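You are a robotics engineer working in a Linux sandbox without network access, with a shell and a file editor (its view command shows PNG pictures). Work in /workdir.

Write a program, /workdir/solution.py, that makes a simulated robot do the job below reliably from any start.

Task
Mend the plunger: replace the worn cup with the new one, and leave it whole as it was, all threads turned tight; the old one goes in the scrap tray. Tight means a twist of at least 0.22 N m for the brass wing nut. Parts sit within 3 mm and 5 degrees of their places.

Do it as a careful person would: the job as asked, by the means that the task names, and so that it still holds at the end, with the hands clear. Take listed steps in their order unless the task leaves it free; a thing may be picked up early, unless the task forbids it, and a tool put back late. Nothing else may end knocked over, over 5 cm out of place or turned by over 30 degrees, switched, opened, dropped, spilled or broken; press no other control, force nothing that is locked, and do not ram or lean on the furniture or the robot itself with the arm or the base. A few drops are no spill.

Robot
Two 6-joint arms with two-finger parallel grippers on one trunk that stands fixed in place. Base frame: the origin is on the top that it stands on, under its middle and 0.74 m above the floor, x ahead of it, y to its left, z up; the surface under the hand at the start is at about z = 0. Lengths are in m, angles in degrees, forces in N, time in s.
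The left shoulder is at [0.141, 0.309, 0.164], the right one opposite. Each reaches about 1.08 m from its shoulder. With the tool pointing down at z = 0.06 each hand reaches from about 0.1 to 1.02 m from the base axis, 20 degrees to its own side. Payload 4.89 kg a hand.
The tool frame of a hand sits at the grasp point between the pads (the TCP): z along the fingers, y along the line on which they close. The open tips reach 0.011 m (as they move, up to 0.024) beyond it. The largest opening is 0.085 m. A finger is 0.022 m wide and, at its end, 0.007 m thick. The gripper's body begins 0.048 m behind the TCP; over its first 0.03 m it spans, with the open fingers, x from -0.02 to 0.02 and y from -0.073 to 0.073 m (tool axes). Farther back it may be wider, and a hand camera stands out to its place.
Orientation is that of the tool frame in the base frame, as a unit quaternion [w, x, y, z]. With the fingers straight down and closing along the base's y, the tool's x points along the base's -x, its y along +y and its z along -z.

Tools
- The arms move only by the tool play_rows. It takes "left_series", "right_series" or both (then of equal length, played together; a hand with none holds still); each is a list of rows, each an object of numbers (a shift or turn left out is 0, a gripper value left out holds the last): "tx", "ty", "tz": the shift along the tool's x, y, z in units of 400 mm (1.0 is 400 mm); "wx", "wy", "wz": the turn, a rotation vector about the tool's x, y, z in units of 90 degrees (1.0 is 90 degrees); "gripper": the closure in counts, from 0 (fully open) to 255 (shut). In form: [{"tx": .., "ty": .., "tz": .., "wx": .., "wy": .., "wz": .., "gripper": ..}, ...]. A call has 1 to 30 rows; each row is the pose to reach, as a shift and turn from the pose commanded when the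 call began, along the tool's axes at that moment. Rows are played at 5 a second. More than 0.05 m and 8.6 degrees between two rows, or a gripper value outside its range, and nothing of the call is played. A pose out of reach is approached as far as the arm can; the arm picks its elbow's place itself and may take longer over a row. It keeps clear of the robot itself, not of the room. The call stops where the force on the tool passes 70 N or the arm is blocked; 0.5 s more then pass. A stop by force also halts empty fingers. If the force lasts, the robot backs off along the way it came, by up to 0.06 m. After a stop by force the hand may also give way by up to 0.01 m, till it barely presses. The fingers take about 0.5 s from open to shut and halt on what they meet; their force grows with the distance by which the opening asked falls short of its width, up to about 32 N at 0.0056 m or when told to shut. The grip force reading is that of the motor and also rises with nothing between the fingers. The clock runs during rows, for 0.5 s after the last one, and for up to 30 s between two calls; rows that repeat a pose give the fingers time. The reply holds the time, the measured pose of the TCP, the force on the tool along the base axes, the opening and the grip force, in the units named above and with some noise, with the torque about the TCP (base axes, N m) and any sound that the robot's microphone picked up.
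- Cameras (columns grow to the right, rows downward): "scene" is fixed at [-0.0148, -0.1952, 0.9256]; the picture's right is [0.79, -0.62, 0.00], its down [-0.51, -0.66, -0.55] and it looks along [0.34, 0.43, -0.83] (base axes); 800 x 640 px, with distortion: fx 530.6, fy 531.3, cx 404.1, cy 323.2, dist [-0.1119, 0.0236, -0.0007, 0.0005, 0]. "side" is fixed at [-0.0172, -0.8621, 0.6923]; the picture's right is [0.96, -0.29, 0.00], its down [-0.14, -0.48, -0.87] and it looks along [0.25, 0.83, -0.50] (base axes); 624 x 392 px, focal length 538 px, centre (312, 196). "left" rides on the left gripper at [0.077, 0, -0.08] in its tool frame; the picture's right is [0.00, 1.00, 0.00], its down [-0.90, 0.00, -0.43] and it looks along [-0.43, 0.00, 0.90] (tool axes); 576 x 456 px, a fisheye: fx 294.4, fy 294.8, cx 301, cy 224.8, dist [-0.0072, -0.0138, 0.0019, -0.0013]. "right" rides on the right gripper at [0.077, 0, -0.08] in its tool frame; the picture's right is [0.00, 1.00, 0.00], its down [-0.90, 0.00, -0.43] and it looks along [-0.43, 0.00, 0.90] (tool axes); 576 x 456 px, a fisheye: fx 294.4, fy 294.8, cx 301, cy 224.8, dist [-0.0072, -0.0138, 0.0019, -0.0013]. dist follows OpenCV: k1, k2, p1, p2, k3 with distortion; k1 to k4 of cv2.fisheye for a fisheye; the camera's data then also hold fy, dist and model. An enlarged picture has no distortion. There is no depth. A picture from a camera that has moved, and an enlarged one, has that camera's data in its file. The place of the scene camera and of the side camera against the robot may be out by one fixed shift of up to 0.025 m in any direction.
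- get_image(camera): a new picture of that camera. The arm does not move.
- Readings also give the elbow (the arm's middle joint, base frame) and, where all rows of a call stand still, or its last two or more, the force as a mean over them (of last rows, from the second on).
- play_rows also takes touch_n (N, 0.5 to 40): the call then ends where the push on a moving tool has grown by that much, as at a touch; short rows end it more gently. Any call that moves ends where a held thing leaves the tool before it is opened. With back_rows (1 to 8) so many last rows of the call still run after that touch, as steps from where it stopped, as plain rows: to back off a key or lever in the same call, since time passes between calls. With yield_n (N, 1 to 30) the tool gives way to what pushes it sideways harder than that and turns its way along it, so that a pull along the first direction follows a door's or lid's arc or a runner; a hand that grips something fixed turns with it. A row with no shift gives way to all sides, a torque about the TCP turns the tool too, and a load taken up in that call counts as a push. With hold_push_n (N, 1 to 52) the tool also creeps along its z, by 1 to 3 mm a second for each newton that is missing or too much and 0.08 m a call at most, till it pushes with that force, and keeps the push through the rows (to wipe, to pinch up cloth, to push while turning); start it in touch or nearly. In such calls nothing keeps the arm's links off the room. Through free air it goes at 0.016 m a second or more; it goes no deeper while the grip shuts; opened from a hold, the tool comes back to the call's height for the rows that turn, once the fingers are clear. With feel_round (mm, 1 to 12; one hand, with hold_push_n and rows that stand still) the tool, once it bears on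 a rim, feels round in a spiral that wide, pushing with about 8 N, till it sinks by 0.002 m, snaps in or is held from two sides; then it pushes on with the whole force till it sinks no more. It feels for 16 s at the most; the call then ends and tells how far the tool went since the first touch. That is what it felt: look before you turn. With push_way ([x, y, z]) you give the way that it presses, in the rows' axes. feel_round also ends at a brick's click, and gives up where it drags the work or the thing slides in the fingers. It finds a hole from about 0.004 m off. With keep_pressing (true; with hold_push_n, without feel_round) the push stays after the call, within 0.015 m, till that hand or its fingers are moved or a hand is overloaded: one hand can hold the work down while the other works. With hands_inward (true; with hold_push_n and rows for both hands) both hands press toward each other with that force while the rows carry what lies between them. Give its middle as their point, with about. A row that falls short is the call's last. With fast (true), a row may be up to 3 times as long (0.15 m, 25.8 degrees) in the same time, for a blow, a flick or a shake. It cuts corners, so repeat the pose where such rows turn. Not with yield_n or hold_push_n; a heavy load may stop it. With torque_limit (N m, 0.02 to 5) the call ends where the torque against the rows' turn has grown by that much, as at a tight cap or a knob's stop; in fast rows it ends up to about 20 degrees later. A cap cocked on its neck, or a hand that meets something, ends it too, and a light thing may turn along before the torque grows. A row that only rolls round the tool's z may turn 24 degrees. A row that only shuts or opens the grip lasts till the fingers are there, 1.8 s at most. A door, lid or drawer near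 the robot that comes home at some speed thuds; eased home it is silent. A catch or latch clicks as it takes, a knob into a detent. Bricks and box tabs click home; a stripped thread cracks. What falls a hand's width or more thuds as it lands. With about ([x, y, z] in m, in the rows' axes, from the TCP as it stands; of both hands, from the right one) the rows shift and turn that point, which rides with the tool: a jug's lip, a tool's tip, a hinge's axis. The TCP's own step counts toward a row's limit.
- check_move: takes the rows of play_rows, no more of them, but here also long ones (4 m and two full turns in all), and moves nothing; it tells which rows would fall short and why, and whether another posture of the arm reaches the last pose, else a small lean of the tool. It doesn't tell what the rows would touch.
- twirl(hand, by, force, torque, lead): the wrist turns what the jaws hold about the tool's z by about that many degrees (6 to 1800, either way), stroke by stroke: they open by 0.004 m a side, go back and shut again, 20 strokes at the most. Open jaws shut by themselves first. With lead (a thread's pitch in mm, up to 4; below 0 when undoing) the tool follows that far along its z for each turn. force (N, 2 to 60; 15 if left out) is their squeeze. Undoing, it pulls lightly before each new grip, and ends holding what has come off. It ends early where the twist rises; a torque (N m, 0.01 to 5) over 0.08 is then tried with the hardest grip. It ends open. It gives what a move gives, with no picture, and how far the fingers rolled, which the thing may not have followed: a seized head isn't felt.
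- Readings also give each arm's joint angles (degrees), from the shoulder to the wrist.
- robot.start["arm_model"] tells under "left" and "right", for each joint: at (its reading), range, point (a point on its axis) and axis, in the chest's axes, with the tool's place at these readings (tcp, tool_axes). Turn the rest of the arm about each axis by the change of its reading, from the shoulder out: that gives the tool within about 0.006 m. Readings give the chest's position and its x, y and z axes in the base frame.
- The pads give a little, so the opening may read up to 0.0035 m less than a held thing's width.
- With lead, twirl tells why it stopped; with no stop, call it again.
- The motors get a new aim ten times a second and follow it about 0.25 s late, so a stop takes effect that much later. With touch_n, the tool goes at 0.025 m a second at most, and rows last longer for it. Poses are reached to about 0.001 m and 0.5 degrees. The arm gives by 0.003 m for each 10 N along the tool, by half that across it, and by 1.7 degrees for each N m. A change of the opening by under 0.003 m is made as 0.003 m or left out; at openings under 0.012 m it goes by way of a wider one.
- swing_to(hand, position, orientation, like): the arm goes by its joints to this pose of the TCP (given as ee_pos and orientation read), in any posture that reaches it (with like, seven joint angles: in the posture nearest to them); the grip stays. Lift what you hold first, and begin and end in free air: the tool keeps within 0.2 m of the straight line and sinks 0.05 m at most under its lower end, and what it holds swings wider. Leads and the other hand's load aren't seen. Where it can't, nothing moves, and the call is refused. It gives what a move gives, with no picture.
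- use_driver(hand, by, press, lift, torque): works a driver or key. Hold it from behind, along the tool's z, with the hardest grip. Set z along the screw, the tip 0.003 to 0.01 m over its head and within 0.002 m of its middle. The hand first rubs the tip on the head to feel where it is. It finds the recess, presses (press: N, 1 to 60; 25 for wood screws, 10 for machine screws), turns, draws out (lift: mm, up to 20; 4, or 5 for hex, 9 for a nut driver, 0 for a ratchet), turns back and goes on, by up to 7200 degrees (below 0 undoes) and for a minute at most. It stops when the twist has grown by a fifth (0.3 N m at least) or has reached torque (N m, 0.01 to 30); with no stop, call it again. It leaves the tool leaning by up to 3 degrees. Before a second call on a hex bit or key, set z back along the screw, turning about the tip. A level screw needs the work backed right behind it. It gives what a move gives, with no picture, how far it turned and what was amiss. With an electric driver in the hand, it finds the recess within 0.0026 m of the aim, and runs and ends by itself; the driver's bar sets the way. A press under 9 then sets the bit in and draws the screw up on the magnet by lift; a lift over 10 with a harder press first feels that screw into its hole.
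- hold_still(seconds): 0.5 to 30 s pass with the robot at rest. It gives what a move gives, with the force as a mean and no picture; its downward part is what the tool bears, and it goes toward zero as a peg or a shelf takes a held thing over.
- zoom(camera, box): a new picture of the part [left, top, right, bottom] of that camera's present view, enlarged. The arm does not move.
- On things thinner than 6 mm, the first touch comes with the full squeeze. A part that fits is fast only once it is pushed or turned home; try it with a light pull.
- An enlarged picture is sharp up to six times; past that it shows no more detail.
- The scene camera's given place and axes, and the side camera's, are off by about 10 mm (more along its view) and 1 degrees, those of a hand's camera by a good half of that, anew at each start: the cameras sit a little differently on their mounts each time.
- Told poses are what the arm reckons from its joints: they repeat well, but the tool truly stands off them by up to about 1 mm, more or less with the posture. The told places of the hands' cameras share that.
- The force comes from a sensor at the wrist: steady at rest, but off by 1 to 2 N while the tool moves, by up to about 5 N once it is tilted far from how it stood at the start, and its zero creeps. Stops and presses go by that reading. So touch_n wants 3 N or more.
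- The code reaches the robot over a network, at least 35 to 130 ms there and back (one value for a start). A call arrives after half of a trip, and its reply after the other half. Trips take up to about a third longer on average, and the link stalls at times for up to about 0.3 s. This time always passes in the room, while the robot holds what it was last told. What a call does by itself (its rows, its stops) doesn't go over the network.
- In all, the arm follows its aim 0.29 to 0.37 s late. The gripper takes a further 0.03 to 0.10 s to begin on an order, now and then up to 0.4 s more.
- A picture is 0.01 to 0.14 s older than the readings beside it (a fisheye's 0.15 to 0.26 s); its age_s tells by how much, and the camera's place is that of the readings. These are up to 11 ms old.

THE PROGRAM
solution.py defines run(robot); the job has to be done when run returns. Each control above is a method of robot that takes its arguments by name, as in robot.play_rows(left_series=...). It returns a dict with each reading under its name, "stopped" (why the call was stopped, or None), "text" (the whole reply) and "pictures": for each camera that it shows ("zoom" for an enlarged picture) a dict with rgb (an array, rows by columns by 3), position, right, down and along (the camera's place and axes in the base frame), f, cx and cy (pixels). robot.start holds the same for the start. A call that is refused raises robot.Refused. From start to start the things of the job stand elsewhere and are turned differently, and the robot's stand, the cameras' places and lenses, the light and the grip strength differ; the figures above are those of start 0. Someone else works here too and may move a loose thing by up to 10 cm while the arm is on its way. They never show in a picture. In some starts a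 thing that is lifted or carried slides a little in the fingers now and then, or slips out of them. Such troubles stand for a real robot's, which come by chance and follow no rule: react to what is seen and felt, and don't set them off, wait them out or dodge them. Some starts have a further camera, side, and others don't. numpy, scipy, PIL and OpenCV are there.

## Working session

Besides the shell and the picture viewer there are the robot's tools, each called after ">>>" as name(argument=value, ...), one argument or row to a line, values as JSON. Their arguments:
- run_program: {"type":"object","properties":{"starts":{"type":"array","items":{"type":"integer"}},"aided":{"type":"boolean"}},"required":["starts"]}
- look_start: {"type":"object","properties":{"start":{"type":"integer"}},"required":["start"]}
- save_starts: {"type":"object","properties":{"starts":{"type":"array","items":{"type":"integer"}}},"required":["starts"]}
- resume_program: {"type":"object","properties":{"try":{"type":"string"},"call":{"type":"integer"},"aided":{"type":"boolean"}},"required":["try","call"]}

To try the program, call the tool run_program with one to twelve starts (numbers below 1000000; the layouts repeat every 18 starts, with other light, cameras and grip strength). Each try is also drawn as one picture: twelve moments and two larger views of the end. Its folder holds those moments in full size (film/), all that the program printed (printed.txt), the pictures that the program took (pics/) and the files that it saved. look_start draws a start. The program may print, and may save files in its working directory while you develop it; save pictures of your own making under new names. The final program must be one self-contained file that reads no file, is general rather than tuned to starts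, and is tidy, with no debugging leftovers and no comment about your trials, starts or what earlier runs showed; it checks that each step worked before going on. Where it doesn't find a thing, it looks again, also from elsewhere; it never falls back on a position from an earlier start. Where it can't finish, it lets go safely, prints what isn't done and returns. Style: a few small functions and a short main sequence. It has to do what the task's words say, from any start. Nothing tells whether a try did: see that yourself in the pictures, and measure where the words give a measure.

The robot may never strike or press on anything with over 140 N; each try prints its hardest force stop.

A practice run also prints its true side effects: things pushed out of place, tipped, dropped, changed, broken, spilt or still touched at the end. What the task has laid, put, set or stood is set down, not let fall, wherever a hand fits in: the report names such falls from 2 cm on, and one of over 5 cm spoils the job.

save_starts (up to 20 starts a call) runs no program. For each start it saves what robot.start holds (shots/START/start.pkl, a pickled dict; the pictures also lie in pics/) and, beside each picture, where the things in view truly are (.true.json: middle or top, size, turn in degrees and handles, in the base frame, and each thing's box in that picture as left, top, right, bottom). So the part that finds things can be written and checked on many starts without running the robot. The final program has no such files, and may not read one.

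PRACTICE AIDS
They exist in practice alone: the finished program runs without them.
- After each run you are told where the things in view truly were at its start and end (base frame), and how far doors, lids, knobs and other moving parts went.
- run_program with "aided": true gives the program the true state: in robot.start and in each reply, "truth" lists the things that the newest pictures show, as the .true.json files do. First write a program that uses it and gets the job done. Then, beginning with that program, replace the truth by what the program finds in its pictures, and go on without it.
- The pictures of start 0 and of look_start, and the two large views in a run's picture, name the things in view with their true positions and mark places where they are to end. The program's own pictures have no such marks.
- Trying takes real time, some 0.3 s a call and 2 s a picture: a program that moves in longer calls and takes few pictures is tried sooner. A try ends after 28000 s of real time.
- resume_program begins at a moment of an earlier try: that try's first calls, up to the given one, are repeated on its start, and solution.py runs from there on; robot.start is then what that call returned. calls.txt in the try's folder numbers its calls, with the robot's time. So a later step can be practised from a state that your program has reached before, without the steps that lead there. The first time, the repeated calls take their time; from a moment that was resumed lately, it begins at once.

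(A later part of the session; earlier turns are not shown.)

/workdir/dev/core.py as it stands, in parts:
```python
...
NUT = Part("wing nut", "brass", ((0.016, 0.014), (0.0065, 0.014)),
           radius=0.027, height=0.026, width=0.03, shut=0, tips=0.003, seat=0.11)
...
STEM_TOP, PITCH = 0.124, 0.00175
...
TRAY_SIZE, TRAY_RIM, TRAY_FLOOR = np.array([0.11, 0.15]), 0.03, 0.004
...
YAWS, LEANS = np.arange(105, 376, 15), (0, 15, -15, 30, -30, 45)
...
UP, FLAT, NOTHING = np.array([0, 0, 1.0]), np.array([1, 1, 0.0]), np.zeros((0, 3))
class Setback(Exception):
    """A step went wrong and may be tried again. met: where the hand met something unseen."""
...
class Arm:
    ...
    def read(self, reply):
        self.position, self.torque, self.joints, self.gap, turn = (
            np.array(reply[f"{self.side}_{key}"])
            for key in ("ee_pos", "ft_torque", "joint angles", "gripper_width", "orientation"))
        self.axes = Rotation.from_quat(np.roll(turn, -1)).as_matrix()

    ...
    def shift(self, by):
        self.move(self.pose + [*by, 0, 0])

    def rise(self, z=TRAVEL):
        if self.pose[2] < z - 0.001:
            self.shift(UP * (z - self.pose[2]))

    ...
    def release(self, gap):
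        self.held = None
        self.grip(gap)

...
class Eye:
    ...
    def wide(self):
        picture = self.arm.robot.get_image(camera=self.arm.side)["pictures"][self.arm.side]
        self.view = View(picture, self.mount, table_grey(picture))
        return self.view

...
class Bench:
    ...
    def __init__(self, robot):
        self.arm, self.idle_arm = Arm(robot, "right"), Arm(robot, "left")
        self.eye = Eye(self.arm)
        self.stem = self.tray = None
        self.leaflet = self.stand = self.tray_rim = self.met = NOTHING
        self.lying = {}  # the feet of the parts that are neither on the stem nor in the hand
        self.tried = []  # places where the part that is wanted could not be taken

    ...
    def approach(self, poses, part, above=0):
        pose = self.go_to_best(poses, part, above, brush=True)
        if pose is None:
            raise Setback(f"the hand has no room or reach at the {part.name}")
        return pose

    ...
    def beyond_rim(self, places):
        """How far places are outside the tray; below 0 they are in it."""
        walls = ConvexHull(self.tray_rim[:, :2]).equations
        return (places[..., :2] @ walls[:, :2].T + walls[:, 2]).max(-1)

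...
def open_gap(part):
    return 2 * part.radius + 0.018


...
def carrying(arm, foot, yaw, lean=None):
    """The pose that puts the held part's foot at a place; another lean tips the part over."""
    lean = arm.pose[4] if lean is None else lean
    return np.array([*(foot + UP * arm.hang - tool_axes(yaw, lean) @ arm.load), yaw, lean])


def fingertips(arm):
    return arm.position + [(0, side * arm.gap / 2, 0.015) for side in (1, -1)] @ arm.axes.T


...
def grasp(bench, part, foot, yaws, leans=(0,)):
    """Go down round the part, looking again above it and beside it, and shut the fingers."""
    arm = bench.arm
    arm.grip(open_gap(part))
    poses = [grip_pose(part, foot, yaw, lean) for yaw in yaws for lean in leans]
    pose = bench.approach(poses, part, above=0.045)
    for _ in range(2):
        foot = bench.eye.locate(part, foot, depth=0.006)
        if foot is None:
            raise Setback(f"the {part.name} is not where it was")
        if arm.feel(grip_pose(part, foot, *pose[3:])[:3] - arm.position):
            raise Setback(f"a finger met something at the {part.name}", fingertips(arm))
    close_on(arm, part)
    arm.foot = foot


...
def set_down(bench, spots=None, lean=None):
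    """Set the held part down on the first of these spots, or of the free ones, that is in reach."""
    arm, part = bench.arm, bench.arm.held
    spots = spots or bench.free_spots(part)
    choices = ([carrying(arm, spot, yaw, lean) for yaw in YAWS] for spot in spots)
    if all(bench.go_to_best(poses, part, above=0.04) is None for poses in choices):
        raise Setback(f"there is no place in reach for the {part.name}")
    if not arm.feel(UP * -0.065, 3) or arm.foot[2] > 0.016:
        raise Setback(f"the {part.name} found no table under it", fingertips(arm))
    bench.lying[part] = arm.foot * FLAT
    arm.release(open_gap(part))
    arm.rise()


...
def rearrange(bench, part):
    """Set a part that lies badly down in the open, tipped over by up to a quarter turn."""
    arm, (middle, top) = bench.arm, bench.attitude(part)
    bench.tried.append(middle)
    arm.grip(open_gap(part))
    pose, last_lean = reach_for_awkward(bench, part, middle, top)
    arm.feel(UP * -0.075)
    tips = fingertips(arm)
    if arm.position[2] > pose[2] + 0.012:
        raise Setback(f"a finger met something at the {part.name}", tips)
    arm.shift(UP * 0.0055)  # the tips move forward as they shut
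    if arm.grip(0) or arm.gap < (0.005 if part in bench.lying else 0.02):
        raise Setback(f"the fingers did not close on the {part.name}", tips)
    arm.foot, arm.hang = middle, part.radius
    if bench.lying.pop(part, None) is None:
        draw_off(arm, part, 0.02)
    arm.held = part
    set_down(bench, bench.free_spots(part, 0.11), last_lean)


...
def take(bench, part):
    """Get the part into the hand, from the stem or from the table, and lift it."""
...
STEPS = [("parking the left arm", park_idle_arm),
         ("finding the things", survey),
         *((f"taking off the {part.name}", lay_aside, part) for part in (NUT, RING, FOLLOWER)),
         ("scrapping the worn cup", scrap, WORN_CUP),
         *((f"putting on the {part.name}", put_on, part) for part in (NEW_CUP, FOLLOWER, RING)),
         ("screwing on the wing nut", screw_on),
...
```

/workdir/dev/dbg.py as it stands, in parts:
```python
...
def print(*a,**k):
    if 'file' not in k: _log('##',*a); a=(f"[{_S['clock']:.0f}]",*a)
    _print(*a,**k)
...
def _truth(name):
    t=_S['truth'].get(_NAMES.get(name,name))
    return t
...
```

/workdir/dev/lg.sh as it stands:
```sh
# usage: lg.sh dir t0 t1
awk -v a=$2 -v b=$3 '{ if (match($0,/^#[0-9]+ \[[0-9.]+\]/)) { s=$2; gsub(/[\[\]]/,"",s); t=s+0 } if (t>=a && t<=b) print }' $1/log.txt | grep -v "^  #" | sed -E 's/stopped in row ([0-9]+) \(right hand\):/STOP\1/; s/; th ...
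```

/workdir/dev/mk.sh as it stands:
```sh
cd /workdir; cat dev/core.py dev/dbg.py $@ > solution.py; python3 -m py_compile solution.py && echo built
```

```bash
cd /workdir; grep -n "DROPPED\|ENDS\|^## " runs/021_start145/log.txt | cut -c1-220 | head -30; bash dev/lg.sh runs/021_start145 470 552 190
```

```text
220:## DROPPED new cup (133, [0.207, 0.009, 0.026])
288:   ENDS [0.2061 0.0046 0.019 ] 235 [('new cup', [0.207, 0.009, 0.026], 133, -80.0)]
294:## putting on the new cup: a finger met something at the new cup
353:   ENDS [0.2052 0.0051 0.019 ] 235 [('new cup', [0.206, 0.01, 0.026], 132, -81.0)]
416:## DROPPED follower (0, [0.13, 0.243, 0.014])
432:## putting on the follower: a finger met something at the follower
443:## putting on the follower: a finger met something at the follower
452:   ENDS [0.1277 0.2433 0.019 ] 315 [('brass follower', [0.13, 0.243, 0.014], 0, 59.0)]
465:## putting on the follower: the follower found no table under it
474:## putting on the follower: the follower did not go down the stem
482:## putting on the follower: the follower did not go down the stem
490:## putting on the follower: the follower did not go down the stem
498:## putting on the follower: the follower did not go down the stem
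507:## putting on the follower: the follower did not go down the stem
515:## putting on the follower: the follower did not go down the stem
524:## putting on the follower: the follower did not go down the stem
532:## putting on the follower: the follower did not go down the stem
540:## putting on the follower: the follower did not go down the stem
541:## Not done: putting on the follower, and what comes after it.
547:## clearing the hand: the follower found no table under it
553:## clearing the hand: the follower found no table under it
559:## clearing the hand: the follower found no table under it
565:## clearing the hand: the follower found no table under it
571:## clearing the hand: the follower found no table under it
577:## clearing the hand: the follower found no table under it
583:## clearing the hand: the follower found no table under it
#512 [474.5] follow/move p=[0.0643,0.1761,0.2004] yaw=274.8 lean=35.5 F=[0.7,-0.9,-2.4] Tz=-0.06 w=0.034 g=23.8 
#513 [477.8] follow/move p=[0.064,0.1757,0.2002] yaw=0.3 lean=54.9 F=[0.6,-0.2,-1.3] Tz=-0.04 w=0.034 g=23.3 
#514 [479.4] follow/move p=[0.0841,0.245,0.2004] yaw=0.2 lean=54.8 F=[0.6,-0.4,-1.2] Tz=-0.03 w=0.034 g=23.5 
#515 [481.2] follow/move p=[0.0835,0.2445,0.0927] yaw=0.2 lean=54.8 F=[0.8,-0.3,-0.9] Tz=-0.03 w=0.034 g=24.0 
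#516 [482.4] release/grip p=[0.0835,0.2445,0.0927] yaw=0.2 lean=54.8 F=[0.6,-0.4,0.9] Tz=-0.02 w=0.0636 g=0.0 
#517 [484.2] shift/move p=[0.0838,0.245,0.2004] yaw=0.2 lean=54.8 F=[0.9,-0.4,-0.1] Tz=-0.04 w=0.0636 g=0.2 
## DROPPED follower (0,[0.13,0.243,0.014])
   check: 2 refused,last:  row 3,4 (row 3: the arm would meet the robot's body; short by 0.018 m and 0.0 degrees; another postu
#522 [487.1] follow/move p=[0.0838,0.245,0.2] yaw=0.2 F=[0.3,-0.1,0.0] Tz=-0.01 w=0.0636 g=0.2 
#523 [488.9] follow/move p=[0.17,0.1497,0.1998] yaw=0.2 F=[0.4,0.1,-0.1] Tz=0.0 w=0.0636 g=0.0 
   FIT follower guess=[0.1702 0.1495 0.076 ] -> None TRUE [0.13  0.243 0.   ] tilt=0 yaw=59.0
   FIT follower guess=[0.1294 0.2431 0.003 ] -> [0.1291 0.2432 0.0002] shown=[0.96 1.   0.65] TRUE [0.13  0.243 0.   ] tilt=0 yaw=59.0 err=[-0.9  0.2  0.2]
#527 [490.5] grasp/grip p=[0.1699,0.1498,0.1997] yaw=0.2 F=[0.2,0.2,0.1] Tz=-0.01 w=0.0636 g=0.0 
#529 [493.5] follow/roll p=[0.1699,0.1498,0.1995] yaw=135.2 F=[0.3,0.0,-0.1] Tz=-0.01 w=0.0636 g=0.0 
#530 [495.3] follow/move p=[0.1283,0.243,0.2003] yaw=135.3 F=[0.8,-0.2,0.2] Tz=-0.02 w=0.0636 g=0.0 
#531 [497.1] follow/move p=[0.1282,0.2433,0.0821] yaw=135.3 F=[0.3,0.1,0.0] Tz=-0.01 w=0.0636 g=0.0 
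   FIT follower guess=[0.1291 0.2432 0.0002] -> [0.13   0.2428 0.0008] shown=[0.73 0.98 0.65] TRUE [0.13  0.243 0.   ] tilt=0 yaw=59.0 err=[ 0.  -0.2  0.8]
#533 [499.8] grasp/feel p=[0.1299,0.243,0.0479] yaw=135.3 F=[0.6,0.1,0.9] Tz=-0.02 w=0.0636 g=0.5 STOP9 the force on the tool changed by as much as was asked
## putting on the follower: a finger met something at the follower
#534 [501.8] shift/move p=[0.1294,0.2426,0.1999] yaw=135.3 F=[0.3,0.0,-0.3] Tz=-0.01 w=0.0636 g=0.0 
   FIT follower guess=[0.1276 0.2443 0.003 ] -> [ 0.1303  0.2426 -0.0003] shown=[0.77 0.98 0.75] TRUE [0.13  0.243 0.   ] tilt=0 yaw=59.0 err=[ 0.3 -0.4 -0.3]
#537 [503.3] grasp/grip p=[0.1294,0.2426,0.2] yaw=135.3 F=[0.2,0.0,-0.2] Tz=-0.01 w=0.0636 g=0.0 
#539 [504.6] follow/roll p=[0.1294,0.2425,0.1999] yaw=105.0 F=[0.7,-0.2,-0.4] Tz=-0.01 w=0.0636 g=0.1 
#540 [506.4] follow/move p=[0.1298,0.2424,0.0815] yaw=105.1 F=[0.3,-0.4,0.4] Tz=0.0 w=0.0636 g=0.0 
   FIT follower guess=[ 0.1303  0.2426 -0.0003] -> [0.1301 0.2427 0.0006] shown=[0.81 0.98 0.65] TRUE [0.13  0.243 0.   ] tilt=0 yaw=59.0 err=[ 0.1 -0.3  0.6]
#542 [509.1] grasp/feel p=[0.1308,0.2428,0.0479] yaw=105.1 F=[0.7,0.1,1.9] Tz=0.0 w=0.0636 g=0.2 STOP9 the force on the tool changed by as much as was asked
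## putting on the follower: a finger met something at the follower
#543 [511.1] shift/move p=[0.1299,0.2423,0.2002] yaw=105.1 F=[0.5,0.2,-0.3] Tz=-0.03 w=0.0636 g=0.0 
   FIT follower guess=[0.1279 0.2453 0.003 ] -> [0.13   0.2429 0.0002] shown=[0.92 1.   0.77] TRUE [0.13  0.243 0.   ] tilt=0 yaw=59.0 err=[-0.  -0.1  0.2]
#547 [513.1] follow/move p=[0.1297,0.242,0.2201] yaw=105.1 F=[0.5,0.1,-0.1] Tz=-0.02 w=0.0636 g=0.0 
#548 [514.7] follow/move p=[0.1474,0.1701,0.2196] yaw=105.0 F=[0.5,0.2,-0.2] Tz=-0.02 w=0.0636 g=0.0 
#549 [516.1] follow/move p=[0.1474,0.1701,0.2196] yaw=105.0 F=[0.7,-0.1,-0.2] Tz=-0.02 w=0.0636 g=0.0 
   ENDS [0.1277 0.2433 0.019 ] 315 [('brass follower',[0.13,0.243,0.014],0,59.0)]
#551 [517.2] rearrange/grip p=[0.1474,0.1701,0.2196] yaw=105.0 F=[0.5,0.0,-0.1] Tz=-0.01 w=0.0636 g=0.0 
#553 [518.8] follow/roll p=[0.1477,0.1702,0.2194] yaw=164.7 F=[0.5,0.1,-0.1] Tz=0.0 w=0.0636 g=0.0 
#554 [520.4] follow/move p=[0.1266,0.2424,0.2198] yaw=164.6 F=[0.2,-0.5,-0.1] Tz=-0.01 w=0.0636 g=0.1 
#555 [522.1] follow/move p=[0.1267,0.2432,0.0871] yaw=164.6 F=[0.5,-0.5,0.1] Tz=-0.01 w=0.0636 g=0.1 
#556 [525.9] rearrange/feel p=[0.127,0.2438,0.018] yaw=164.6 F=[0.6,0.6,2.2] Tz=-0.01 w=0.0636 g=0.3 STOP15 the force on the tool changed by as much as was asked
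#557 [527.3] shift/move p=[0.1268,0.2433,0.0231] yaw=164.6 F=[0.4,-0.3,-0.1] Tz=-0.01 w=0.0636 g=0.0 
#558 [529.2] rearrange/grip p=[0.1267,0.2433,0.0232] yaw=164.7 F=[0.4,-0.2,-0.2] Tz=-0.02 w=0.0436 g=23.4 
#560 [531.3] follow/move p=[0.1272,0.2426,0.2003] yaw=164.7 F=[0.4,-0.1,-2.2] Tz=-0.02 w=0.0436 g=23.5 
#561 [533.0] follow/move p=[0.0152,0.1894,0.2] yaw=164.7 F=[0.9,0.3,-1.5] Tz=-0.01 w=0.0436 g=24.2 
#562 [534.4] follow/move p=[0.0153,0.1895,0.1998] yaw=165.2 F=[0.6,0.1,-1.4] Tz=-0.01 w=0.0436 g=24.0 
#563 [536.2] follow/move p=[0.0154,0.1895,0.0663] yaw=165.2 F=[0.1,0.0,-1.3] Tz=-0.01 w=0.0436 g=23.9 
#564 [537.8] set_down/feel p=[0.0155,0.1896,0.0527] yaw=165.2 F=[0.7,-0.1,-1.2] Tz=0.0 w=0.0436 g=24.2 STOP5 the force on the tool changed by as much as was asked
## putting on the follower: the follower found no table under it
#565 [539.8] shift/move p=[0.0152,0.1897,0.2004] yaw=165.2 F=[0.6,0.0,-2.0] Tz=-0.01 w=0.0436 g=24.0 
#567 [541.8] follow/move p=[0.169,0.1492,0.2] yaw=165.2 F=[0.0,-0.1,-1.6] Tz=0.0 w=0.0436 g=23.6 
#568 [543.2] follow/move p=[0.1688,0.1493,0.2] yaw=165.2 F=[0.3,-0.3,-1.6] Tz=-0.01 w=0.0436 g=23.1 
#569 [544.7] follow/move p=[0.1688,0.1495,0.1709] yaw=165.2 F=[0.6,0.0,-1.5] Tz=0.01 w=0.0436 g=24.1 
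   FIT follower guess=[0.1698 0.1495 0.1442] -> [0.1722 0.1478 0.1486] shown=[0.77 0.79 0.46] TRUE [0.172 0.149 0.147] tilt=1 yaw=60.0 err=[ 0.2 -1.2  1.6]
#571 [546.5] shift/move p=[0.1672,0.151,0.1541] yaw=165.2 F=[0.8,0.0,-1.4] Tz=0.01 w=0.0436 g=23.7 
#572 [549.6] put_on/feel p=[0.1672,0.1513,0.105] yaw=165.2 F=[0.4,0.0,-1.2] Tz=0.0 w=0.0436 g=23.9 STOP13 the force on the tool changed by as much as was asked
## putting on the follower: the follower did not go down the stem
#573 [551.4] shift/move p=[0.1671,0.1509,0.1999] yaw=165.2 F=[0.5,-0.1,-1.9] Tz=-0.02 w=0.0436 g=23.4 
```

View /workdir/runs/021_start145/film.png

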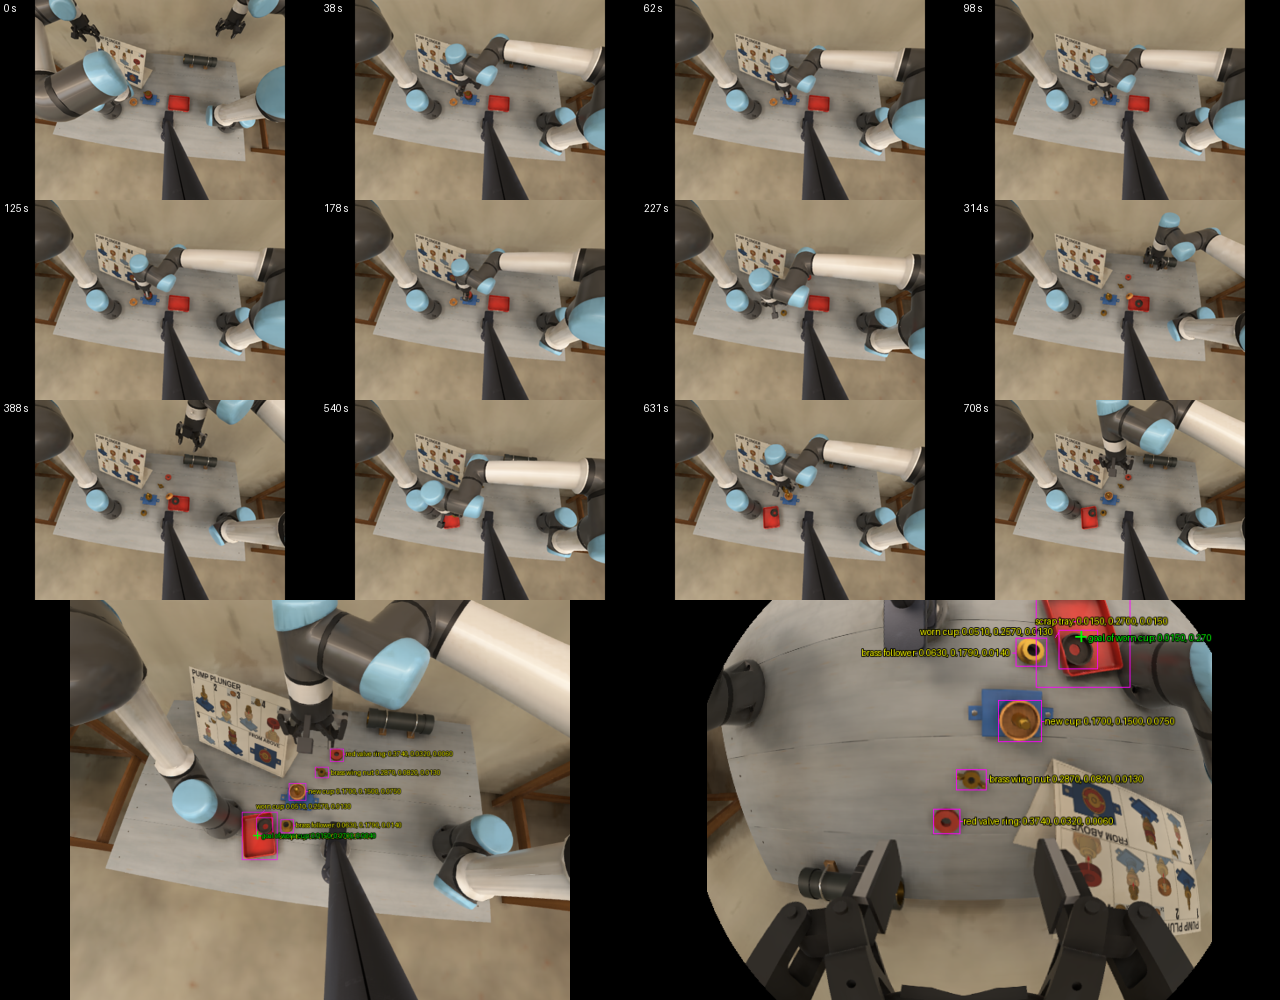

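```bash
cd /workdir; bash dev/lg.sh runs/021_start145 335 360 190 | tail -14; echo ...; bash dev/lg.sh runs/021_start145 386 440 190; ls runs/021_start145/pics | grep png | tr '\n' ' '
```

```text
#371 [343.2] follow/move p=[0.3403,-0.0502,0.38] yaw=224.9 F=[-0.2,0.1,-0.4] Tz=-0.01 w=0.0752 g=0.1 
#372 [345.0] follow/move p=[0.2635,0.0489,0.3805] yaw=224.9 F=[0.5,-0.2,-0.2] Tz=0.01 w=0.0752 g=0.1 
#373 [347.0] follow/move p=[0.2637,0.0492,0.2206] yaw=224.9 F=[0.2,0.1,0.0] Tz=0.0 w=0.0752 g=0.0 
   ENDS [0.2061 0.0046 0.019 ] 235 [('new cup',[0.207,0.009,0.026],133,-80.0)]
#375 [348.1] rearrange/grip p=[0.2636,0.0491,0.2206] yaw=224.9 F=[0.2,0.1,0.0] Tz=0.0 w=0.0752 g=0.0 
#377 [349.5] follow/roll p=[0.2637,0.0492,0.2206] yaw=270.1 F=[0.2,-0.1,0.2] Tz=0.0 w=0.0752 g=0.0 
#378 [351.1] follow/move p=[0.206,0.0042,0.2202] yaw=270.1 F=[0.4,0.3,-0.1] Tz=-0.01 w=0.0752 g=0.0 
#379 [352.9] follow/move p=[0.2059,0.0044,0.0873] yaw=270.1 F=[0.2,0.0,0.4] Tz=0.0 w=0.0752 g=0.1 
#380 [355.7] rearrange/feel p=[0.2065,0.0046,0.0446] yaw=270.1 F=[0.2,0.2,1.0] Tz=-0.01 w=0.0752 g=0.6 STOP11 the force on the tool changed by as much as was asked
## putting on the new cup: a finger met something at the new cup
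#381 [357.7] shift/move p=[0.2052,0.0045,0.1998] yaw=270.2 F=[0.5,0.0,-0.6] Tz=-0.01 w=0.0752 g=0.1 
   FIT new cup guess=[0.2055 0.012  0.003 ] -> None TRUE [ 0.206  0.01  -0.008] tilt=132 yaw=-81.0
   FIT new cup guess=[ 0.51  -0.147  0.003] -> None TRUE [ 0.206  0.01  -0.008] tilt=132 yaw=-81.0
#386 [360.0] follow/move p=[0.2055,0.0048,0.2197] yaw=270.2 F=[0.5,0.2,-0.5] Tz=-0.02 w=0.0752 g=0.1 
...
#420 [386.2] follow/move p=[0.219,-0.0804,0.3798] yaw=330.0 F=[0.1,0.0,-0.3] Tz=-0.01 w=0.0752 g=0.0 
#421 [388.0] follow/move p=[0.339,-0.0506,0.3795] yaw=330.1 F=[0.5,-0.2,0.1] Tz=-0.01 w=0.0752 g=0.1 
#422 [389.8] follow/roll p=[0.3385,-0.0507,0.3804] yaw=220.1 F=[0.0,0.0,-0.1] Tz=-0.01 w=0.0752 g=0.1 
   FIT new cup guess=[0.202  0.0089 0.003 ] -> None TRUE [ 0.206  0.01  -0.008] tilt=132 yaw=-81.0
   FIT new cup guess=[ 0.5056 -0.1517  0.003 ] -> None TRUE [ 0.206  0.01  -0.008] tilt=132 yaw=-81.0
   FIT new cup guess=[ 0.5058 -0.2691  0.003 ] -> None TRUE [ 0.206  0.01  -0.008] tilt=132 yaw=-81.0
#428 [392.5] follow/move p=[0.3385,-0.0507,0.3801] yaw=224.9 F=[0.0,-0.1,-0.2] Tz=-0.01 w=0.0752 g=0.1 
#429 [394.2] follow/move p=[0.2613,0.0498,0.3796] yaw=224.9 F=[0.5,-0.5,0.0] Tz=-0.01 w=0.0752 g=0.1 
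#430 [396.2] follow/move p=[0.2615,0.0497,0.22] yaw=224.9 F=[0.0,0.2,0.1] Tz=0.02 w=0.0752 g=0.1 
   ENDS [0.2052 0.0051 0.019 ] 235 [('new cup',[0.206,0.01,0.026],132,-81.0)]
#432 [397.6] rearrange/grip p=[0.2615,0.0497,0.22] yaw=224.9 F=[0.1,0.1,0.3] Tz=0.02 w=0.0752 g=0.0 
#434 [399.1] follow/roll p=[0.2615,0.0497,0.2199] yaw=165.1 F=[0.4,-0.2,0.4] Tz=0.0 w=0.0752 g=0.1 
#435 [400.7] follow/move p=[0.2037,0.0048,0.2197] yaw=165.2 F=[0.6,0.2,-0.2] Tz=-0.01 w=0.0752 g=0.0 
#436 [402.5] follow/move p=[0.2042,0.0044,0.0868] yaw=165.2 F=[0.4,0.0,0.2] Tz=-0.01 w=0.0752 g=0.1 
#437 [405.6] rearrange/feel p=[0.2052,0.0051,0.0353] yaw=165.2 F=[0.3,0.1,0.7] Tz=-0.01 w=0.0752 g=0.1 STOP13 the force on the tool changed by as much as was asked
#438 [407.0] shift/move p=[0.2042,0.0051,0.0408] yaw=165.2 F=[0.1,-0.2,-0.5] Tz=-0.02 w=0.0752 g=0.1 
#439 [412.8] rearrange/grip p=[0.2047,0.0044,0.0414] yaw=165.1 F=[-0.2,0.2,2.0] Tz=-0.04 w=0.02 g=24.0 
#441 [414.9] follow/move p=[0.2045,0.0047,0.1993] yaw=165.2 F=[0.4,-0.1,-1.8] Tz=-0.02 w=0.02 g=23.3 
#442 [416.2] follow/roll p=[0.2047,0.0048,0.1994] yaw=104.8 F=[0.2,0.0,-1.9] Tz=-0.02 w=0.02 g=23.5 
#443 [418.6] follow/move p=[0.1147,0.2446,0.2001] yaw=104.8 F=[0.4,-0.4,-1.5] Tz=0.0 w=0.02 g=24.1 
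#444 [420.4] follow/move p=[0.1153,0.2445,0.0919] yaw=104.7 F=[0.1,0.4,0.6] Tz=-0.03 w=0.02 g=23.9 
#445 [423.1] set_down/feel p=[0.1146,0.2447,0.0508] yaw=104.8 F=[-0.3,-0.4,-0.1] Tz=0.05 w=0.02 g=23.3 STOP11 the force on the tool changed by as much as was asked
#446 [424.8] release/grip p=[0.1147,0.2449,0.0509] yaw=104.8 F=[0.5,-0.1,0.1] Tz=-0.01 w=0.0756 g=0.0 
#447 [426.8] shift/move p=[0.1153,0.2445,0.2003] yaw=104.8 F=[0.2,-0.5,-0.3] Tz=-0.02 w=0.0756 g=0.1 
   FIT new cup guess=[0.1549 0.2494 0.003 ] -> [0.1532 0.2509 0.0012] shown=[1. 1. 1.] TRUE [0.153 0.251 0.   ] tilt=0 yaw=-22.0 err=[ 0.2 -0.1  1.2]
#450 [428.2] grasp/grip p=[0.1153,0.2446,0.2002] yaw=104.8 F=[0.2,-0.4,-0.2] Tz=-0.02 w=0.0756 g=0.1 
#452 [429.8] follow/move p=[0.1537,0.2507,0.1998] yaw=104.8 F=[-0.1,-0.3,-0.4] Tz=-0.01 w=0.0756 g=0.0 
#453 [431.2] follow/move p=[0.1537,0.2507,0.2] yaw=104.8 F=[0.1,-0.3,-0.3] Tz=-0.01 w=0.0756 g=0.1 
#454 [433.0] follow/move p=[0.1536,0.251,0.0675] yaw=104.8 F=[0.2,0.2,0.1] Tz=0.0 w=0.0756 g=0.1 
   FIT new cup guess=[0.1532 0.2509 0.0012] -> [0.153  0.2507 0.0011] shown=[1. 1. 1.] TRUE [0.153 0.251 0.   ] tilt=0 yaw=-22.0 err=[ 0.  -0.3  1.1]
#456 [435.8] grasp/feel p=[0.153,0.2502,0.0228] yaw=104.8 F=[0.3,0.1,-0.1] Tz=0.0 w=0.0756 g=0.1 
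   FIT new cup guess=[0.153  0.2507 0.0011] -> [0.1532 0.2509 0.0012] shown=[0.98 1.   0.92] TRUE [0.153 0.251 0.   ] tilt=0 yaw=-22.0 err=[ 0.2 -0.1  1.2]
#458 [437.1] grasp/feel p=[0.1529,0.2511,0.0227] yaw=104.8 F=[0.5,-0.2,0.4] Tz=0.0 w=0.0756 g=0.0 
#459 [438.2] close_on/grip p=[0.153,0.2511,0.0228] yaw=104.8 F=[0.3,0.0,-0.1] Tz=0.01 w=0.056 g=18.2 
000_left.png 000_right.png 000_scene.png 000_side.png 007_right.png 011_right.png 014_right.png 019_zoom.png 023_zoom.png 028_zoom.png 031_zoom.png 037_zoom.png 043_zoom.png 045_right.png 047_zoom.png 048_zoom.png 049_zoom.png 054_zoom.png 057_zoom.png 142_zoom.png 146_zoom.png 149_zoom.png 166_zoom.png 171_zoom.png 173_zoom.png 190_zoom.png 195_zoom.png 197_zoom.png 206_right.png 215_right.png 216_zoom.png 222_right.png 223_right.png 224_zoom.png 230_zoom.png 232_zoom.png 352_right.png 356_zoom.png 357_right.png 358_zoom.png 359_zoom.png 360_zoom.png 361_zoom.png 367_right.png 368_zoom.png 369_zoom.png 374_right.png 375_zoom.png 376_zoom.png 379_right.png 380_zoom.png 381_zoom.png 384_right.png 385_zoom.png 386_zoom.png 387_zoom.png 393_right.png 394_zoom.png 397_right.png 398_zoom.png 403_right.png 404_zoom.png 405_zoom.png 406_zoom.png 411_right.png 420_right.png 421_zoom.png 422_zoom.png 427_right.png 428_zoom.png 434_right.png 435_zoom.png 436_zoom.png 439_right.png 440_zoom.png 441_zoom.png 444_right.png 445_zoom.png 446_zoom.png 447_zoom.png 452_right.png 453_zoom.png 456_right.png 457_zoom.png 463_right.png 464_zoom.png 465_zoom.png 466_zoom.png 471_right.png 489_right.png 490_zoom.png 496_zoom.png 499_zoom.png 506_zoom.png 511_zoom.png 512_right.png 513_zoom.png 520_zoom.png 522_zoom.png 562_right.png 568_zoom.png 569_right.png 570_zoom.png 576_zoom.png 579_right.png 580_zoom.png 585_zoom.png 589_right.png 590_zoom.png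 595_right.png 616_zoom.png 623_zoom.png 630_zoom.png 638_zoom.png 646_zoom.png 653_zoom.png 662_zoom.png 669_zoom.png 676_zoom.png 
```

```bash
cd /workdir; bash dev/lg.sh runs/021_start145 628 710 150 | grep -v "follow/" ; grep -n "slip\|left the tool" runs/021_start152/log.txt | head; diff <(cut -d' ' -f4- runs/020_start152/calls.txt | head -104) <(cut -d' ' -f4- runs/021_start152/calls.txt | head -104) | head; bash dev/lg.sh runs/021_start152 150 165 170
```

```text
#630 [629.0] put_on/feel p=[0.1671,0.1514,0.1051] yaw=165.1 F=[0.5,-0.1,-1.4] Tz=-0.01 w=0.0436 g=23.4 STOP13 the force on the tool changed by as much
## putting on the follower: the follower did not go down the stem
## Not done: putting on the follower,and what comes after it.
#631 [630.8] shift/move p=[0.1671,0.1509,0.1998] yaw=165.1 F=[0.7,-0.1,-2.0] Tz=-0.02 w=0.0436 g=23.4 
#636 [637.6] set_down/feel p=[0.1122,0.2475,0.0528] yaw=150.0 F=[0.3,-0.1,-1.1] Tz=-0.01 w=0.0436 g=24.0 STOP4 the force on the tool changed by as muc
## clearing the hand: the follower found no table under it
#637 [639.6] shift/move p=[0.1121,0.2471,0.2] yaw=150.0 F=[0.9,0.1,-1.6] Tz=-0.01 w=0.0436 g=24.4 
#642 [646.1] set_down/feel p=[0.0605,0.1783,0.0459] yaw=180.1 F=[0.3,0.4,0.3] Tz=-0.02 w=0.0436 g=24.3 STOP6 the force on the tool changed by as much 
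## clearing the hand: the follower found no table under it
#643 [648.1] shift/move p=[0.061,0.1789,0.1999] yaw=180.1 F=[0.5,0.0,-2.0] Tz=-0.02 w=0.0436 g=23.7 
#648 [655.0] set_down/feel p=[0.1147,0.2483,0.0518] yaw=105.0 F=[0.4,0.1,-1.4] Tz=0.01 w=0.0436 g=23.3 STOP4 the force on the tool changed by as much 
## clearing the hand: the follower found no table under it
#649 [657.0] shift/move p=[0.1149,0.2477,0.1998] yaw=105.0 F=[0.6,0.2,-1.8] Tz=-0.02 w=0.0436 g=24.2 
#654 [664.1] set_down/feel p=[0.0599,0.1777,0.0457] yaw=194.6 F=[0.3,0.4,-1.4] Tz=0.0 w=0.0436 g=23.5 STOP6 the force on the tool changed by as much a
## clearing the hand: the follower found no table under it
#655 [666.1] shift/move p=[0.0597,0.1771,0.2003] yaw=194.6 F=[0.3,0.5,-2.0] Tz=-0.01 w=0.0436 g=24.1 
#660 [672.6] set_down/feel p=[0.1131,0.2481,0.0519] yaw=135.6 F=[0.4,0.4,-1.1] Tz=0.0 w=0.0436 g=23.5 STOP5 the force on the tool changed by as much a
## clearing the hand: the follower found no table under it
#661 [674.6] shift/move p=[0.1129,0.2478,0.1999] yaw=135.6 F=[0.2,-0.1,-1.7] Tz=0.01 w=0.0436 g=24.2 
#666 [681.1] set_down/feel p=[0.0602,0.1787,0.0459] yaw=179.5 F=[0.2,0.3,-0.4] Tz=0.0 w=0.0436 g=23.8 STOP6 the force on the tool changed by as much a
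## clearing the hand: the follower found no table under it
#667 [683.1] shift/move p=[0.0604,0.179,0.1997] yaw=179.5 F=[0.6,0.2,-1.8] Tz=-0.02 w=0.0436 g=23.7 
#672 [689.9] set_down/feel p=[0.1141,0.2485,0.051] yaw=105.5 F=[0.5,0.1,-1.2] Tz=0.0 w=0.0436 g=23.7 STOP4 the force on the tool changed by as much as
## clearing the hand: the follower found no table under it
#673 [691.9] shift/move p=[0.115,0.2488,0.2009] yaw=105.5 F=[0.2,0.1,-1.9] Tz=-0.01 w=0.0436 g=23.6 
#678 [699.8] set_down/feel p=[0.0604,0.1783,0.022] yaw=194.7 F=[0.4,0.4,-0.7] Tz=0.01 w=0.0436 g=24.1 STOP11 the force on the tool changed by as much 
#679 [700.8] release/grip p=[0.0604,0.1782,0.022] yaw=194.7 F=[0.2,0.2,0.3] Tz=0.0 w=0.0632 g=0.1 
#680 [702.8] shift/move p=[0.0604,0.1781,0.2003] yaw=194.7 F=[0.3,0.0,0.0] Tz=-0.01 w=0.0632 g=0.0 
#100 [151.3] unscrew/roll p=[0.2196,0.1003,0.1473] yaw=289.6 F=[-5.4,1.4,-0.6] Tz=-0.05 w=0.0295 g=32.0 
#101 [152.7] shift/move p=[0.2196,0.1003,0.1473] yaw=289.8 F=[-4.1,3.4,-8.1] Tz=-0.03 w=0.0295 g=31.9 
#102 [154.0] thread_holds/move p=[0.2196,0.1003,0.1473] yaw=289.8 F=[-5.0,1.4,-0.6] Tz=-0.04 w=0.0295 g=31.4 
#103 [155.6] regrip/grip p=[0.2196,0.1002,0.1472] yaw=290.0 F=[-0.3,-0.1,-0.9] Tz=-0.01 w=0.072 g=0.0 
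#104 [158.0] regrip/roll p=[0.2207,0.0998,0.147] yaw=109.3 F=[-0.1,-0.1,-1.1] Tz=-0.01 w=0.072 g=0.0 
#105 [159.3] close_on/grip p=[0.2198,0.0995,0.147] yaw=109.4 F=[-2.6,-0.6,-0.6] Tz=0.01 w=0.0295 g=31.8 
#106 [161.7] unscrew/roll p=[0.2199,0.1001,0.1477] yaw=289.7 F=[-0.7,-0.1,-1.1] Tz=0.0 w=0.0295 g=31.6 
#107 [163.0] shift/move p=[0.22,0.1,0.1505] yaw=289.6 F=[-0.5,-0.1,-2.2] Tz=-0.01 w=0.0295 g=31.6 
#108 [164.6] shift/move p=[0.2201,0.1,0.2] yaw=289.6 F=[-0.2,-0.1,-2.1] Tz=0.01 w=0.0295 g=31.5 
```

```bash
cd /workdir; python3 - <<'EOF'
p='dev/core.py'; s=open(p).read()
def rep(a,b):
    global s
    assert s.count(a)==1,(s.count(a),a)
    s=s.replace(a,b)
rep("self.tried = []  # places where the part that is wanted could not be taken","self.tried = []  # places where the part that is wanted could not be taken or set down")
rep('''        raise Setback(f"the {part.name} found no table under it", fingertips(arm))
''','''        bench.tried.append(arm.foot)
        raise Setback(f"the {part.name} found no table under it", fingertips(arm))
''')
rep('''    arm.shift(UP * 0.0055)  # the tips move forward as they shut
''','''    arm.shift(UP * 0.0055)  # the tips move forward as they shut
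    if np.ptp(np.sign(bench.beyond_rim(np.linspace(*tips)))):  # they would pinch the tray's wall
        arm.rise(TRAY_RIM + 0.026)
''')
rep('''    arm = bench.arm
    if arm.held is not part:
''','''    arm = bench.arm
    if arm.held and arm.hang:  # still in the rough grip of a rearrangement
        set_down(bench)
    if arm.held is not part:
''')
open(p,'w').write(s)
EOF
cat > dev/x_perch.py <<'EOF'

def _perch(bench,part):
    rng=np.random.default_rng(int(abs(bench.stem[0]*1e7+bench.stem[1]*1e8))+len(part.name)+_S['n'])
    arm=bench.arm; take(bench,part)
    r=rng.uniform(0.003,0.007) if part is NUT else rng.uniform(0.005,0.011); a=rng.uniform(0,6.28)
    spot=bench.stem+[r*np.cos(a),r*np.sin(a),STEM_TOP+rng.uniform(0.004,0.025)]
    bench.approach([carrying(arm,spot,y) for y in YAWS],part)
    arm.release(open_gap(part)); arm.rise()
    bench.eye.wide()
    t=_truth(part.name); print('LET GO',part.name,t and (t['tilt'],t['centre'][2]))
_S2=[]
for st in STEPS:
    if st[1] in (lay_aside,scrap): _S2.append(("perching",_perch,st[2]))
    if st[1] is put_on: break
    _S2.append(st)
STEPS[:]=_S2
EOF
awk 'length>100' dev/core.py; bash dev/mk.sh dev/x_perch.py
```

```text
built
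```

>>> run_program(
  starts=[161,162,163,164,165,166],
  aided=true,
)

```text
start 161: the program ran to its end; ended at 704 s after 770 calls; force stops 1, the hardest at 70 N; side effects: none; picture: runs/022_start161/film.png
truly, at the start (base frame, m): new cup middle [-0.003, 0.175, 0.009], turned 93.0 degrees; brass follower middle [0.12, 0.05, 0.084], turned -90.0 degrees; red valve ring middle [0.12, 0.05, 0.104], turned -90.0 degrees; brass wing nut middle [0.12, 0.05, 0.123], turned -90.0 degrees; worn cup middle [0.12, 0.05, 0.075], turned -90.0 degrees; scrap top [0.11, -0.165, 0.004], turned -90.0 degrees; leaflet middle [0.399, 0.055, 0.133], turned -92.0 degrees
truly, at the end (base frame, m): new cup middle [-0.003, 0.177, 0.009], turned 93.0 degrees; brass follower middle [0.12, 0.05, 0.084], turned -90.0 degrees; red valve ring middle [0.12, 0.05, 0.104], turned -89.0 degrees; brass wing nut middle [0.001, 0.133, 0.02], turned -174.0 degrees; worn cup middle [0.12, 0.05, 0.075], turned -90.0 degrees; scrap top [0.11, -0.165, 0.004], turned -90.0 degrees; leaflet middle [0.399, 0.055, 0.133], turned -92.0 degrees; scrap tray middle [0.11, -0.165, 0.015], turned -90.0 degrees
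[169] LET GO wing nut (52, 0.02)
[225] taking off the wing nut: the wing nut is not to be seen
[266] taking off the wing nut: a finger met something at the wing nut
[308] taking off the wing nut: a finger met something at the wing nut
[350] taking off the wing nut: a finger met something at the wing nut
[392] taking off the wing nut: a finger met something at the wing nut
[434] taking off the wing nut: a finger met something at the wing nut
[476] taking off the wing nut: a finger met something at the wing nut
[532] taking off the wing nut: the wing nut is not to be seen
[573] taking off the wing nut: a finger met something at the wing nut
[615] taking off the wing nut: a finger met something at the wing nut
[656] taking off the wing nut: a finger met something at the wing nut
[698] taking off the wing nut: a finger met something at the wing nut
[698] Not done: taking off the wing nut, and what comes after it.

start 162: the program ran to its end; ended at 652 s after 606 calls; force stops 0; side effects: none; picture: runs/022_start162/film.png
truly, at the start (base frame, m): new cup middle [0.36, 0.194, 0.009], turned 0.0 degrees; brass follower middle [0.27, 0.15, 0.084], turned -90.0 degrees; red valve ring middle [0.27, 0.15, 0.104], turned -90.0 degrees; brass wing nut middle [0.27, 0.15, 0.123], turned -90.0 degrees; worn cup middle [0.27, 0.15, 0.075], turned -90.0 degrees; scrap top [0.26, -0.065, 0.004], turned -90.0 degrees; leaflet middle [0.565, 0.336, 0.133], turned -82.0 degrees
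truly, at the end (base frame, m): new cup middle [0.36, 0.194, 0.009], turned 0.0 degrees; brass follower middle [0.202, 0.266, 0.014], turned -122.0 degrees; red valve ring middle [0.377, 0.07, 0.006], turned -75.0 degrees; brass wing nut middle [0.164, 0.121, 0.013], turned -8.0 degrees; worn cup middle [0.266, -0.087, 0.013], turned -34.0 degrees; scrap top [0.264, -0.087, 0.004], turned -89.0 degrees; scrap tray middle [0.264, -0.087, 0.015], turned -89.0 degrees
[166] LET GO wing nut (42, 0.13)
[221] taking off the wing nut: the wing nut slipped out of the fingers
[253] taking off the wing nut: the wing nut slipped out of the fingers
[385] taking off the wing nut: the wing nut slipped out of the fingers
[439] LET GO valve ring (0, 0.104)
[486] LET GO follower (105, 0.02)
[608] LET GO worn cup (0, 0.009)
[646] The plunger is mended.

start 163: the program ran to its end; ended at 508 s after 566 calls; force stops 0; side effects: none; picture: runs/022_start163/film.png
truly, at the start (base frame, m): new cup middle [0.134, 0.266, 0.009], turned -151.0 degrees; brass follower middle [0.17, 0.15, 0.084], turned -90.0 degrees; red valve ring middle [0.17, 0.15, 0.104], turned -90.0 degrees; brass wing nut middle [0.17, 0.15, 0.123], turned -90.0 degrees; worn cup middle [0.17, 0.15, 0.075], turned -90.0 degrees; scrap top [0.16, -0.065, 0.004], turned -90.0 degrees; leaflet middle [0.407, 0.396, 0.133], turned -109.0 degrees
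truly, at the end (base frame, m): new cup middle [0.134, 0.266, 0.009], turned -151.0 degrees; brass follower middle [0.17, 0.15, 0.084], turned -90.0 degrees; red valve ring middle [0.17, 0.15, 0.104], turned -90.0 degrees; brass wing nut middle [0.339, 0.165, 0.012], turned 55.0 degrees; worn cup middle [0.17, 0.15, 0.075], turned -90.0 degrees; scrap top [0.16, -0.065, 0.004], turned -90.0 degrees; scrap tray middle [0.16, -0.065, 0.015], turned -90.0 degrees
[163] LET GO wing nut (137, 0.012)
[218] taking off the wing nut: the wing nut is not to be seen
[276] taking off the wing nut: the wing nut is not to be seen
[294] taking off the wing nut: the hand has no room or reach at the wing nut
[312] taking off the wing nut: the hand has no room or reach at the wing nut
[334] taking off the wing nut: the hand has no room or reach at the wing nut
[354] taking off the wing nut: the hand has no room or reach at the wing nut
[374] taking off the wing nut: the hand has no room or reach at the wing nut
[394] taking off the wing nut: the hand has no room or reach at the wing nut
[428] taking off the wing nut: the hand has no room or reach at the wing nut
[447] taking off the wing nut: the hand has no room or reach at the wing nut
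[480] taking off the wing nut: the hand has no room or reach at the wing nut
[501] taking off the wing nut: the hand has no room or reach at the wing nut
[501] Not done: taking off the wing nut, and what comes after it.

start 164: the program ran to its end; ended at 1004 s after 1349 calls; force stops 0; side effects: none; picture: runs/022_start164/film.png
truly, at the start (base frame, m): new cup middle [0.196, 0.28, 0.009], turned -12.0 degrees; brass follower middle [0.22, 0.15, 0.084], turned -90.0 degrees; red valve ring middle [0.22, 0.15, 0.104], turned -90.0 degrees; brass wing nut middle [0.22, 0.15, 0.123], turned -90.0 degrees; worn cup middle [0.22, 0.15, 0.075], turned -90.0 degrees; scrap top [0.21, -0.065, 0.004], turned -90.0 degrees; leaflet middle [0.516, 0.178, 0.133], turned -103.0 degrees; scrap tray middle [0.21, -0.065, 0.015], turned -90.0 degrees
truly, at the end (base frame, m): new cup middle [0.345, 0.125, 0.009], turned -144.0 degrees; brass follower middle [0.143, 0.071, 0.014], turned -41.0 degrees; red valve ring middle [0.109, 0.151, 0.006], turned 90.0 degrees; brass wing nut middle [0.315, 0.243, 0.013], turned 172.0 degrees; worn cup middle [0.21, -0.066, 0.013], turned 32.0 degrees; scrap top [0.21, -0.065, 0.004], turned -90.0 degrees; scrap tray middle [0.21, -0.065, 0.015], turned -90.0 degrees; leaflet middle [0.516, 0.178, 0.133], turned -103.0 degrees
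[157] LET GO wing nut (90, 0.015)
[197] taking off the wing nut: a finger met something at the wing nut
[256] taking off the wing nut: the wing nut is not to be seen
[314] taking off the wing nut: the wing nut is not to be seen
[372] taking off the wing nut: the wing nut is not to be seen
[498] LET GO valve ring (180, 0.006)
[544] LET GO follower (70, 0.027)
[630] taking off the follower: the arm was held up on its way
[668] taking off the follower: the follower found no table under it
[692] taking off the follower: a finger met something at the follower
[779] LET GO worn cup (174, 0.012)
[947] scrapping the worn cup: the worn cup found no table under it
[998] The plunger is mended.

start 165: the program ran to its end; ended at 1056 s after 1066 calls; force stops 1, the hardest at 70 N; side effects: none; picture: runs/022_start165/film.png
truly, at the start (base frame, m): new cup middle [0.198, 0.303, 0.009], turned 95.0 degrees; brass follower middle [0.27, 0.05, 0.084], turned -90.0 degrees; red valve ring middle [0.27, 0.05, 0.104], turned -90.0 degrees; brass wing nut middle [0.27, 0.05, 0.123], turned -90.0 degrees; worn cup middle [0.27, 0.05, 0.075], turned -90.0 degrees; scrap top [0.26, -0.165, 0.004], turned -90.0 degrees; leaflet middle [0.51, 0.286, 0.133], turned -84.0 degrees; scrap tray middle [0.26, -0.165, 0.015], turned -90.0 degrees
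truly, at the end (base frame, m): new cup middle [0.198, 0.303, 0.009], turned 95.0 degrees; brass follower middle [0.4, 0.284, 0.02], turned -172.0 degrees; red valve ring middle [0.388, -0.018, 0.006], turned -90.0 degrees; brass wing nut middle [0.16, 0.049, 0.013], turned -172.0 degrees; worn cup middle [0.271, 0.05, 0.075], turned -85.0 degrees; scrap top [0.26, -0.165, 0.004], turned -90.0 degrees; scrap tray middle [0.26, -0.165, 0.015], turned -90.0 degrees
[176] LET GO wing nut (90, 0.015)
[231] taking off the wing nut: the wing nut is not to be seen
[288] taking off the wing nut: the wing nut is not to be seen
[345] taking off the wing nut: the wing nut is not to be seen
[454] LET GO valve ring (50, 0.119)
[553] LET GO follower (105, 0.02)
[606] taking off the follower: the follower is not to be seen
[645] taking off the follower: a finger met something at the follower
[686] taking off the follower: a finger met something at the follower
[726] taking off the follower: a finger met something at the follower
[765] taking off the follower: a finger met something at the follower
[806] taking off the follower: a finger met something at the follower
[846] taking off the follower: a finger met something at the follower
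[888] taking off the follower: a finger met something at the follower
[927] taking off the follower: a finger met something at the follower
[968] taking off the follower: a finger met something at the follower
[1008] taking off the follower: a finger met something at the follower
[1050] taking off the follower: a finger met something at the follower
[1050] Not done: taking off the follower, and what comes after it.

start 166: the program ran to its end; ended at 218 s after 201 calls; force stops 0; side effects: none; picture: runs/022_start166/film.png
truly, at the start (base frame, m): new cup middle [-0.002, 0.111, 0.009], turned 153.0 degrees; brass follower middle [0.12, 0.05, 0.084], turned -90.0 degrees; red valve ring middle [0.12, 0.05, 0.104], turned -90.0 degrees; brass wing nut middle [0.12, 0.05, 0.123], turned -90.0 degrees; worn cup middle [0.12, 0.05, 0.075], turned -90.0 degrees; scrap top [0.11, -0.165, 0.004], turned -90.0 degrees; leaflet middle [0.39, 0.192, 0.133], turned -108.0 degrees
truly, at the end (base frame, m): new cup middle [-0.002, 0.111, 0.009], turned 153.0 degrees; brass follower middle [0.12, 0.05, 0.084], turned -90.0 degrees; red valve ring middle [0.12, 0.05, 0.104], turned -90.0 degrees; brass wing nut middle [0.225, 0.054, 0.017], turned -45.0 degrees; worn cup middle [0.12, 0.05, 0.075], turned -90.0 degrees; scrap top [0.11, -0.165, 0.004], turned -90.0 degrees; leaflet middle [0.391, 0.192, 0.133], turned -108.0 degrees; scrap tray middle [0.11, -0.165, 0.015], turned -90.0 degrees
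[166] LET GO wing nut (18, 0.017)
[187] taking off the wing nut: the hand has no room or reach at the wing nut
[189] taking off the wing nut: the hand has no room or reach at the wing nut
[195] taking off the wing nut: the hand has no room or reach at the wing nut
[198] taking off the wing nut: the hand has no room or reach at the wing nut
[200] taking off the wing nut: the hand has no room or reach at the wing nut
[202] taking off the wing nut: the hand has no room or reach at the wing nut
[204] taking off the wing nut: the hand has no room or reach at the wing nut
[205] taking off the wing nut: the hand has no room or reach at the wing nut
[207] taking off the wing nut: the hand has no room or reach at the wing nut
[209] taking off the wing nut: the hand has no room or reach at the wing nut
[211] taking off the wing nut: the hand has no room or reach at the wing nut
[213] taking off the wing nut: the hand has no room or reach at the wing nut
[213] Not done: taking off the wing nut, and what comes after it.
```

```bash
cd /workdir; cp dev/core.py dev/core_v5.py; bash dev/mk.sh
```

```text
built
```

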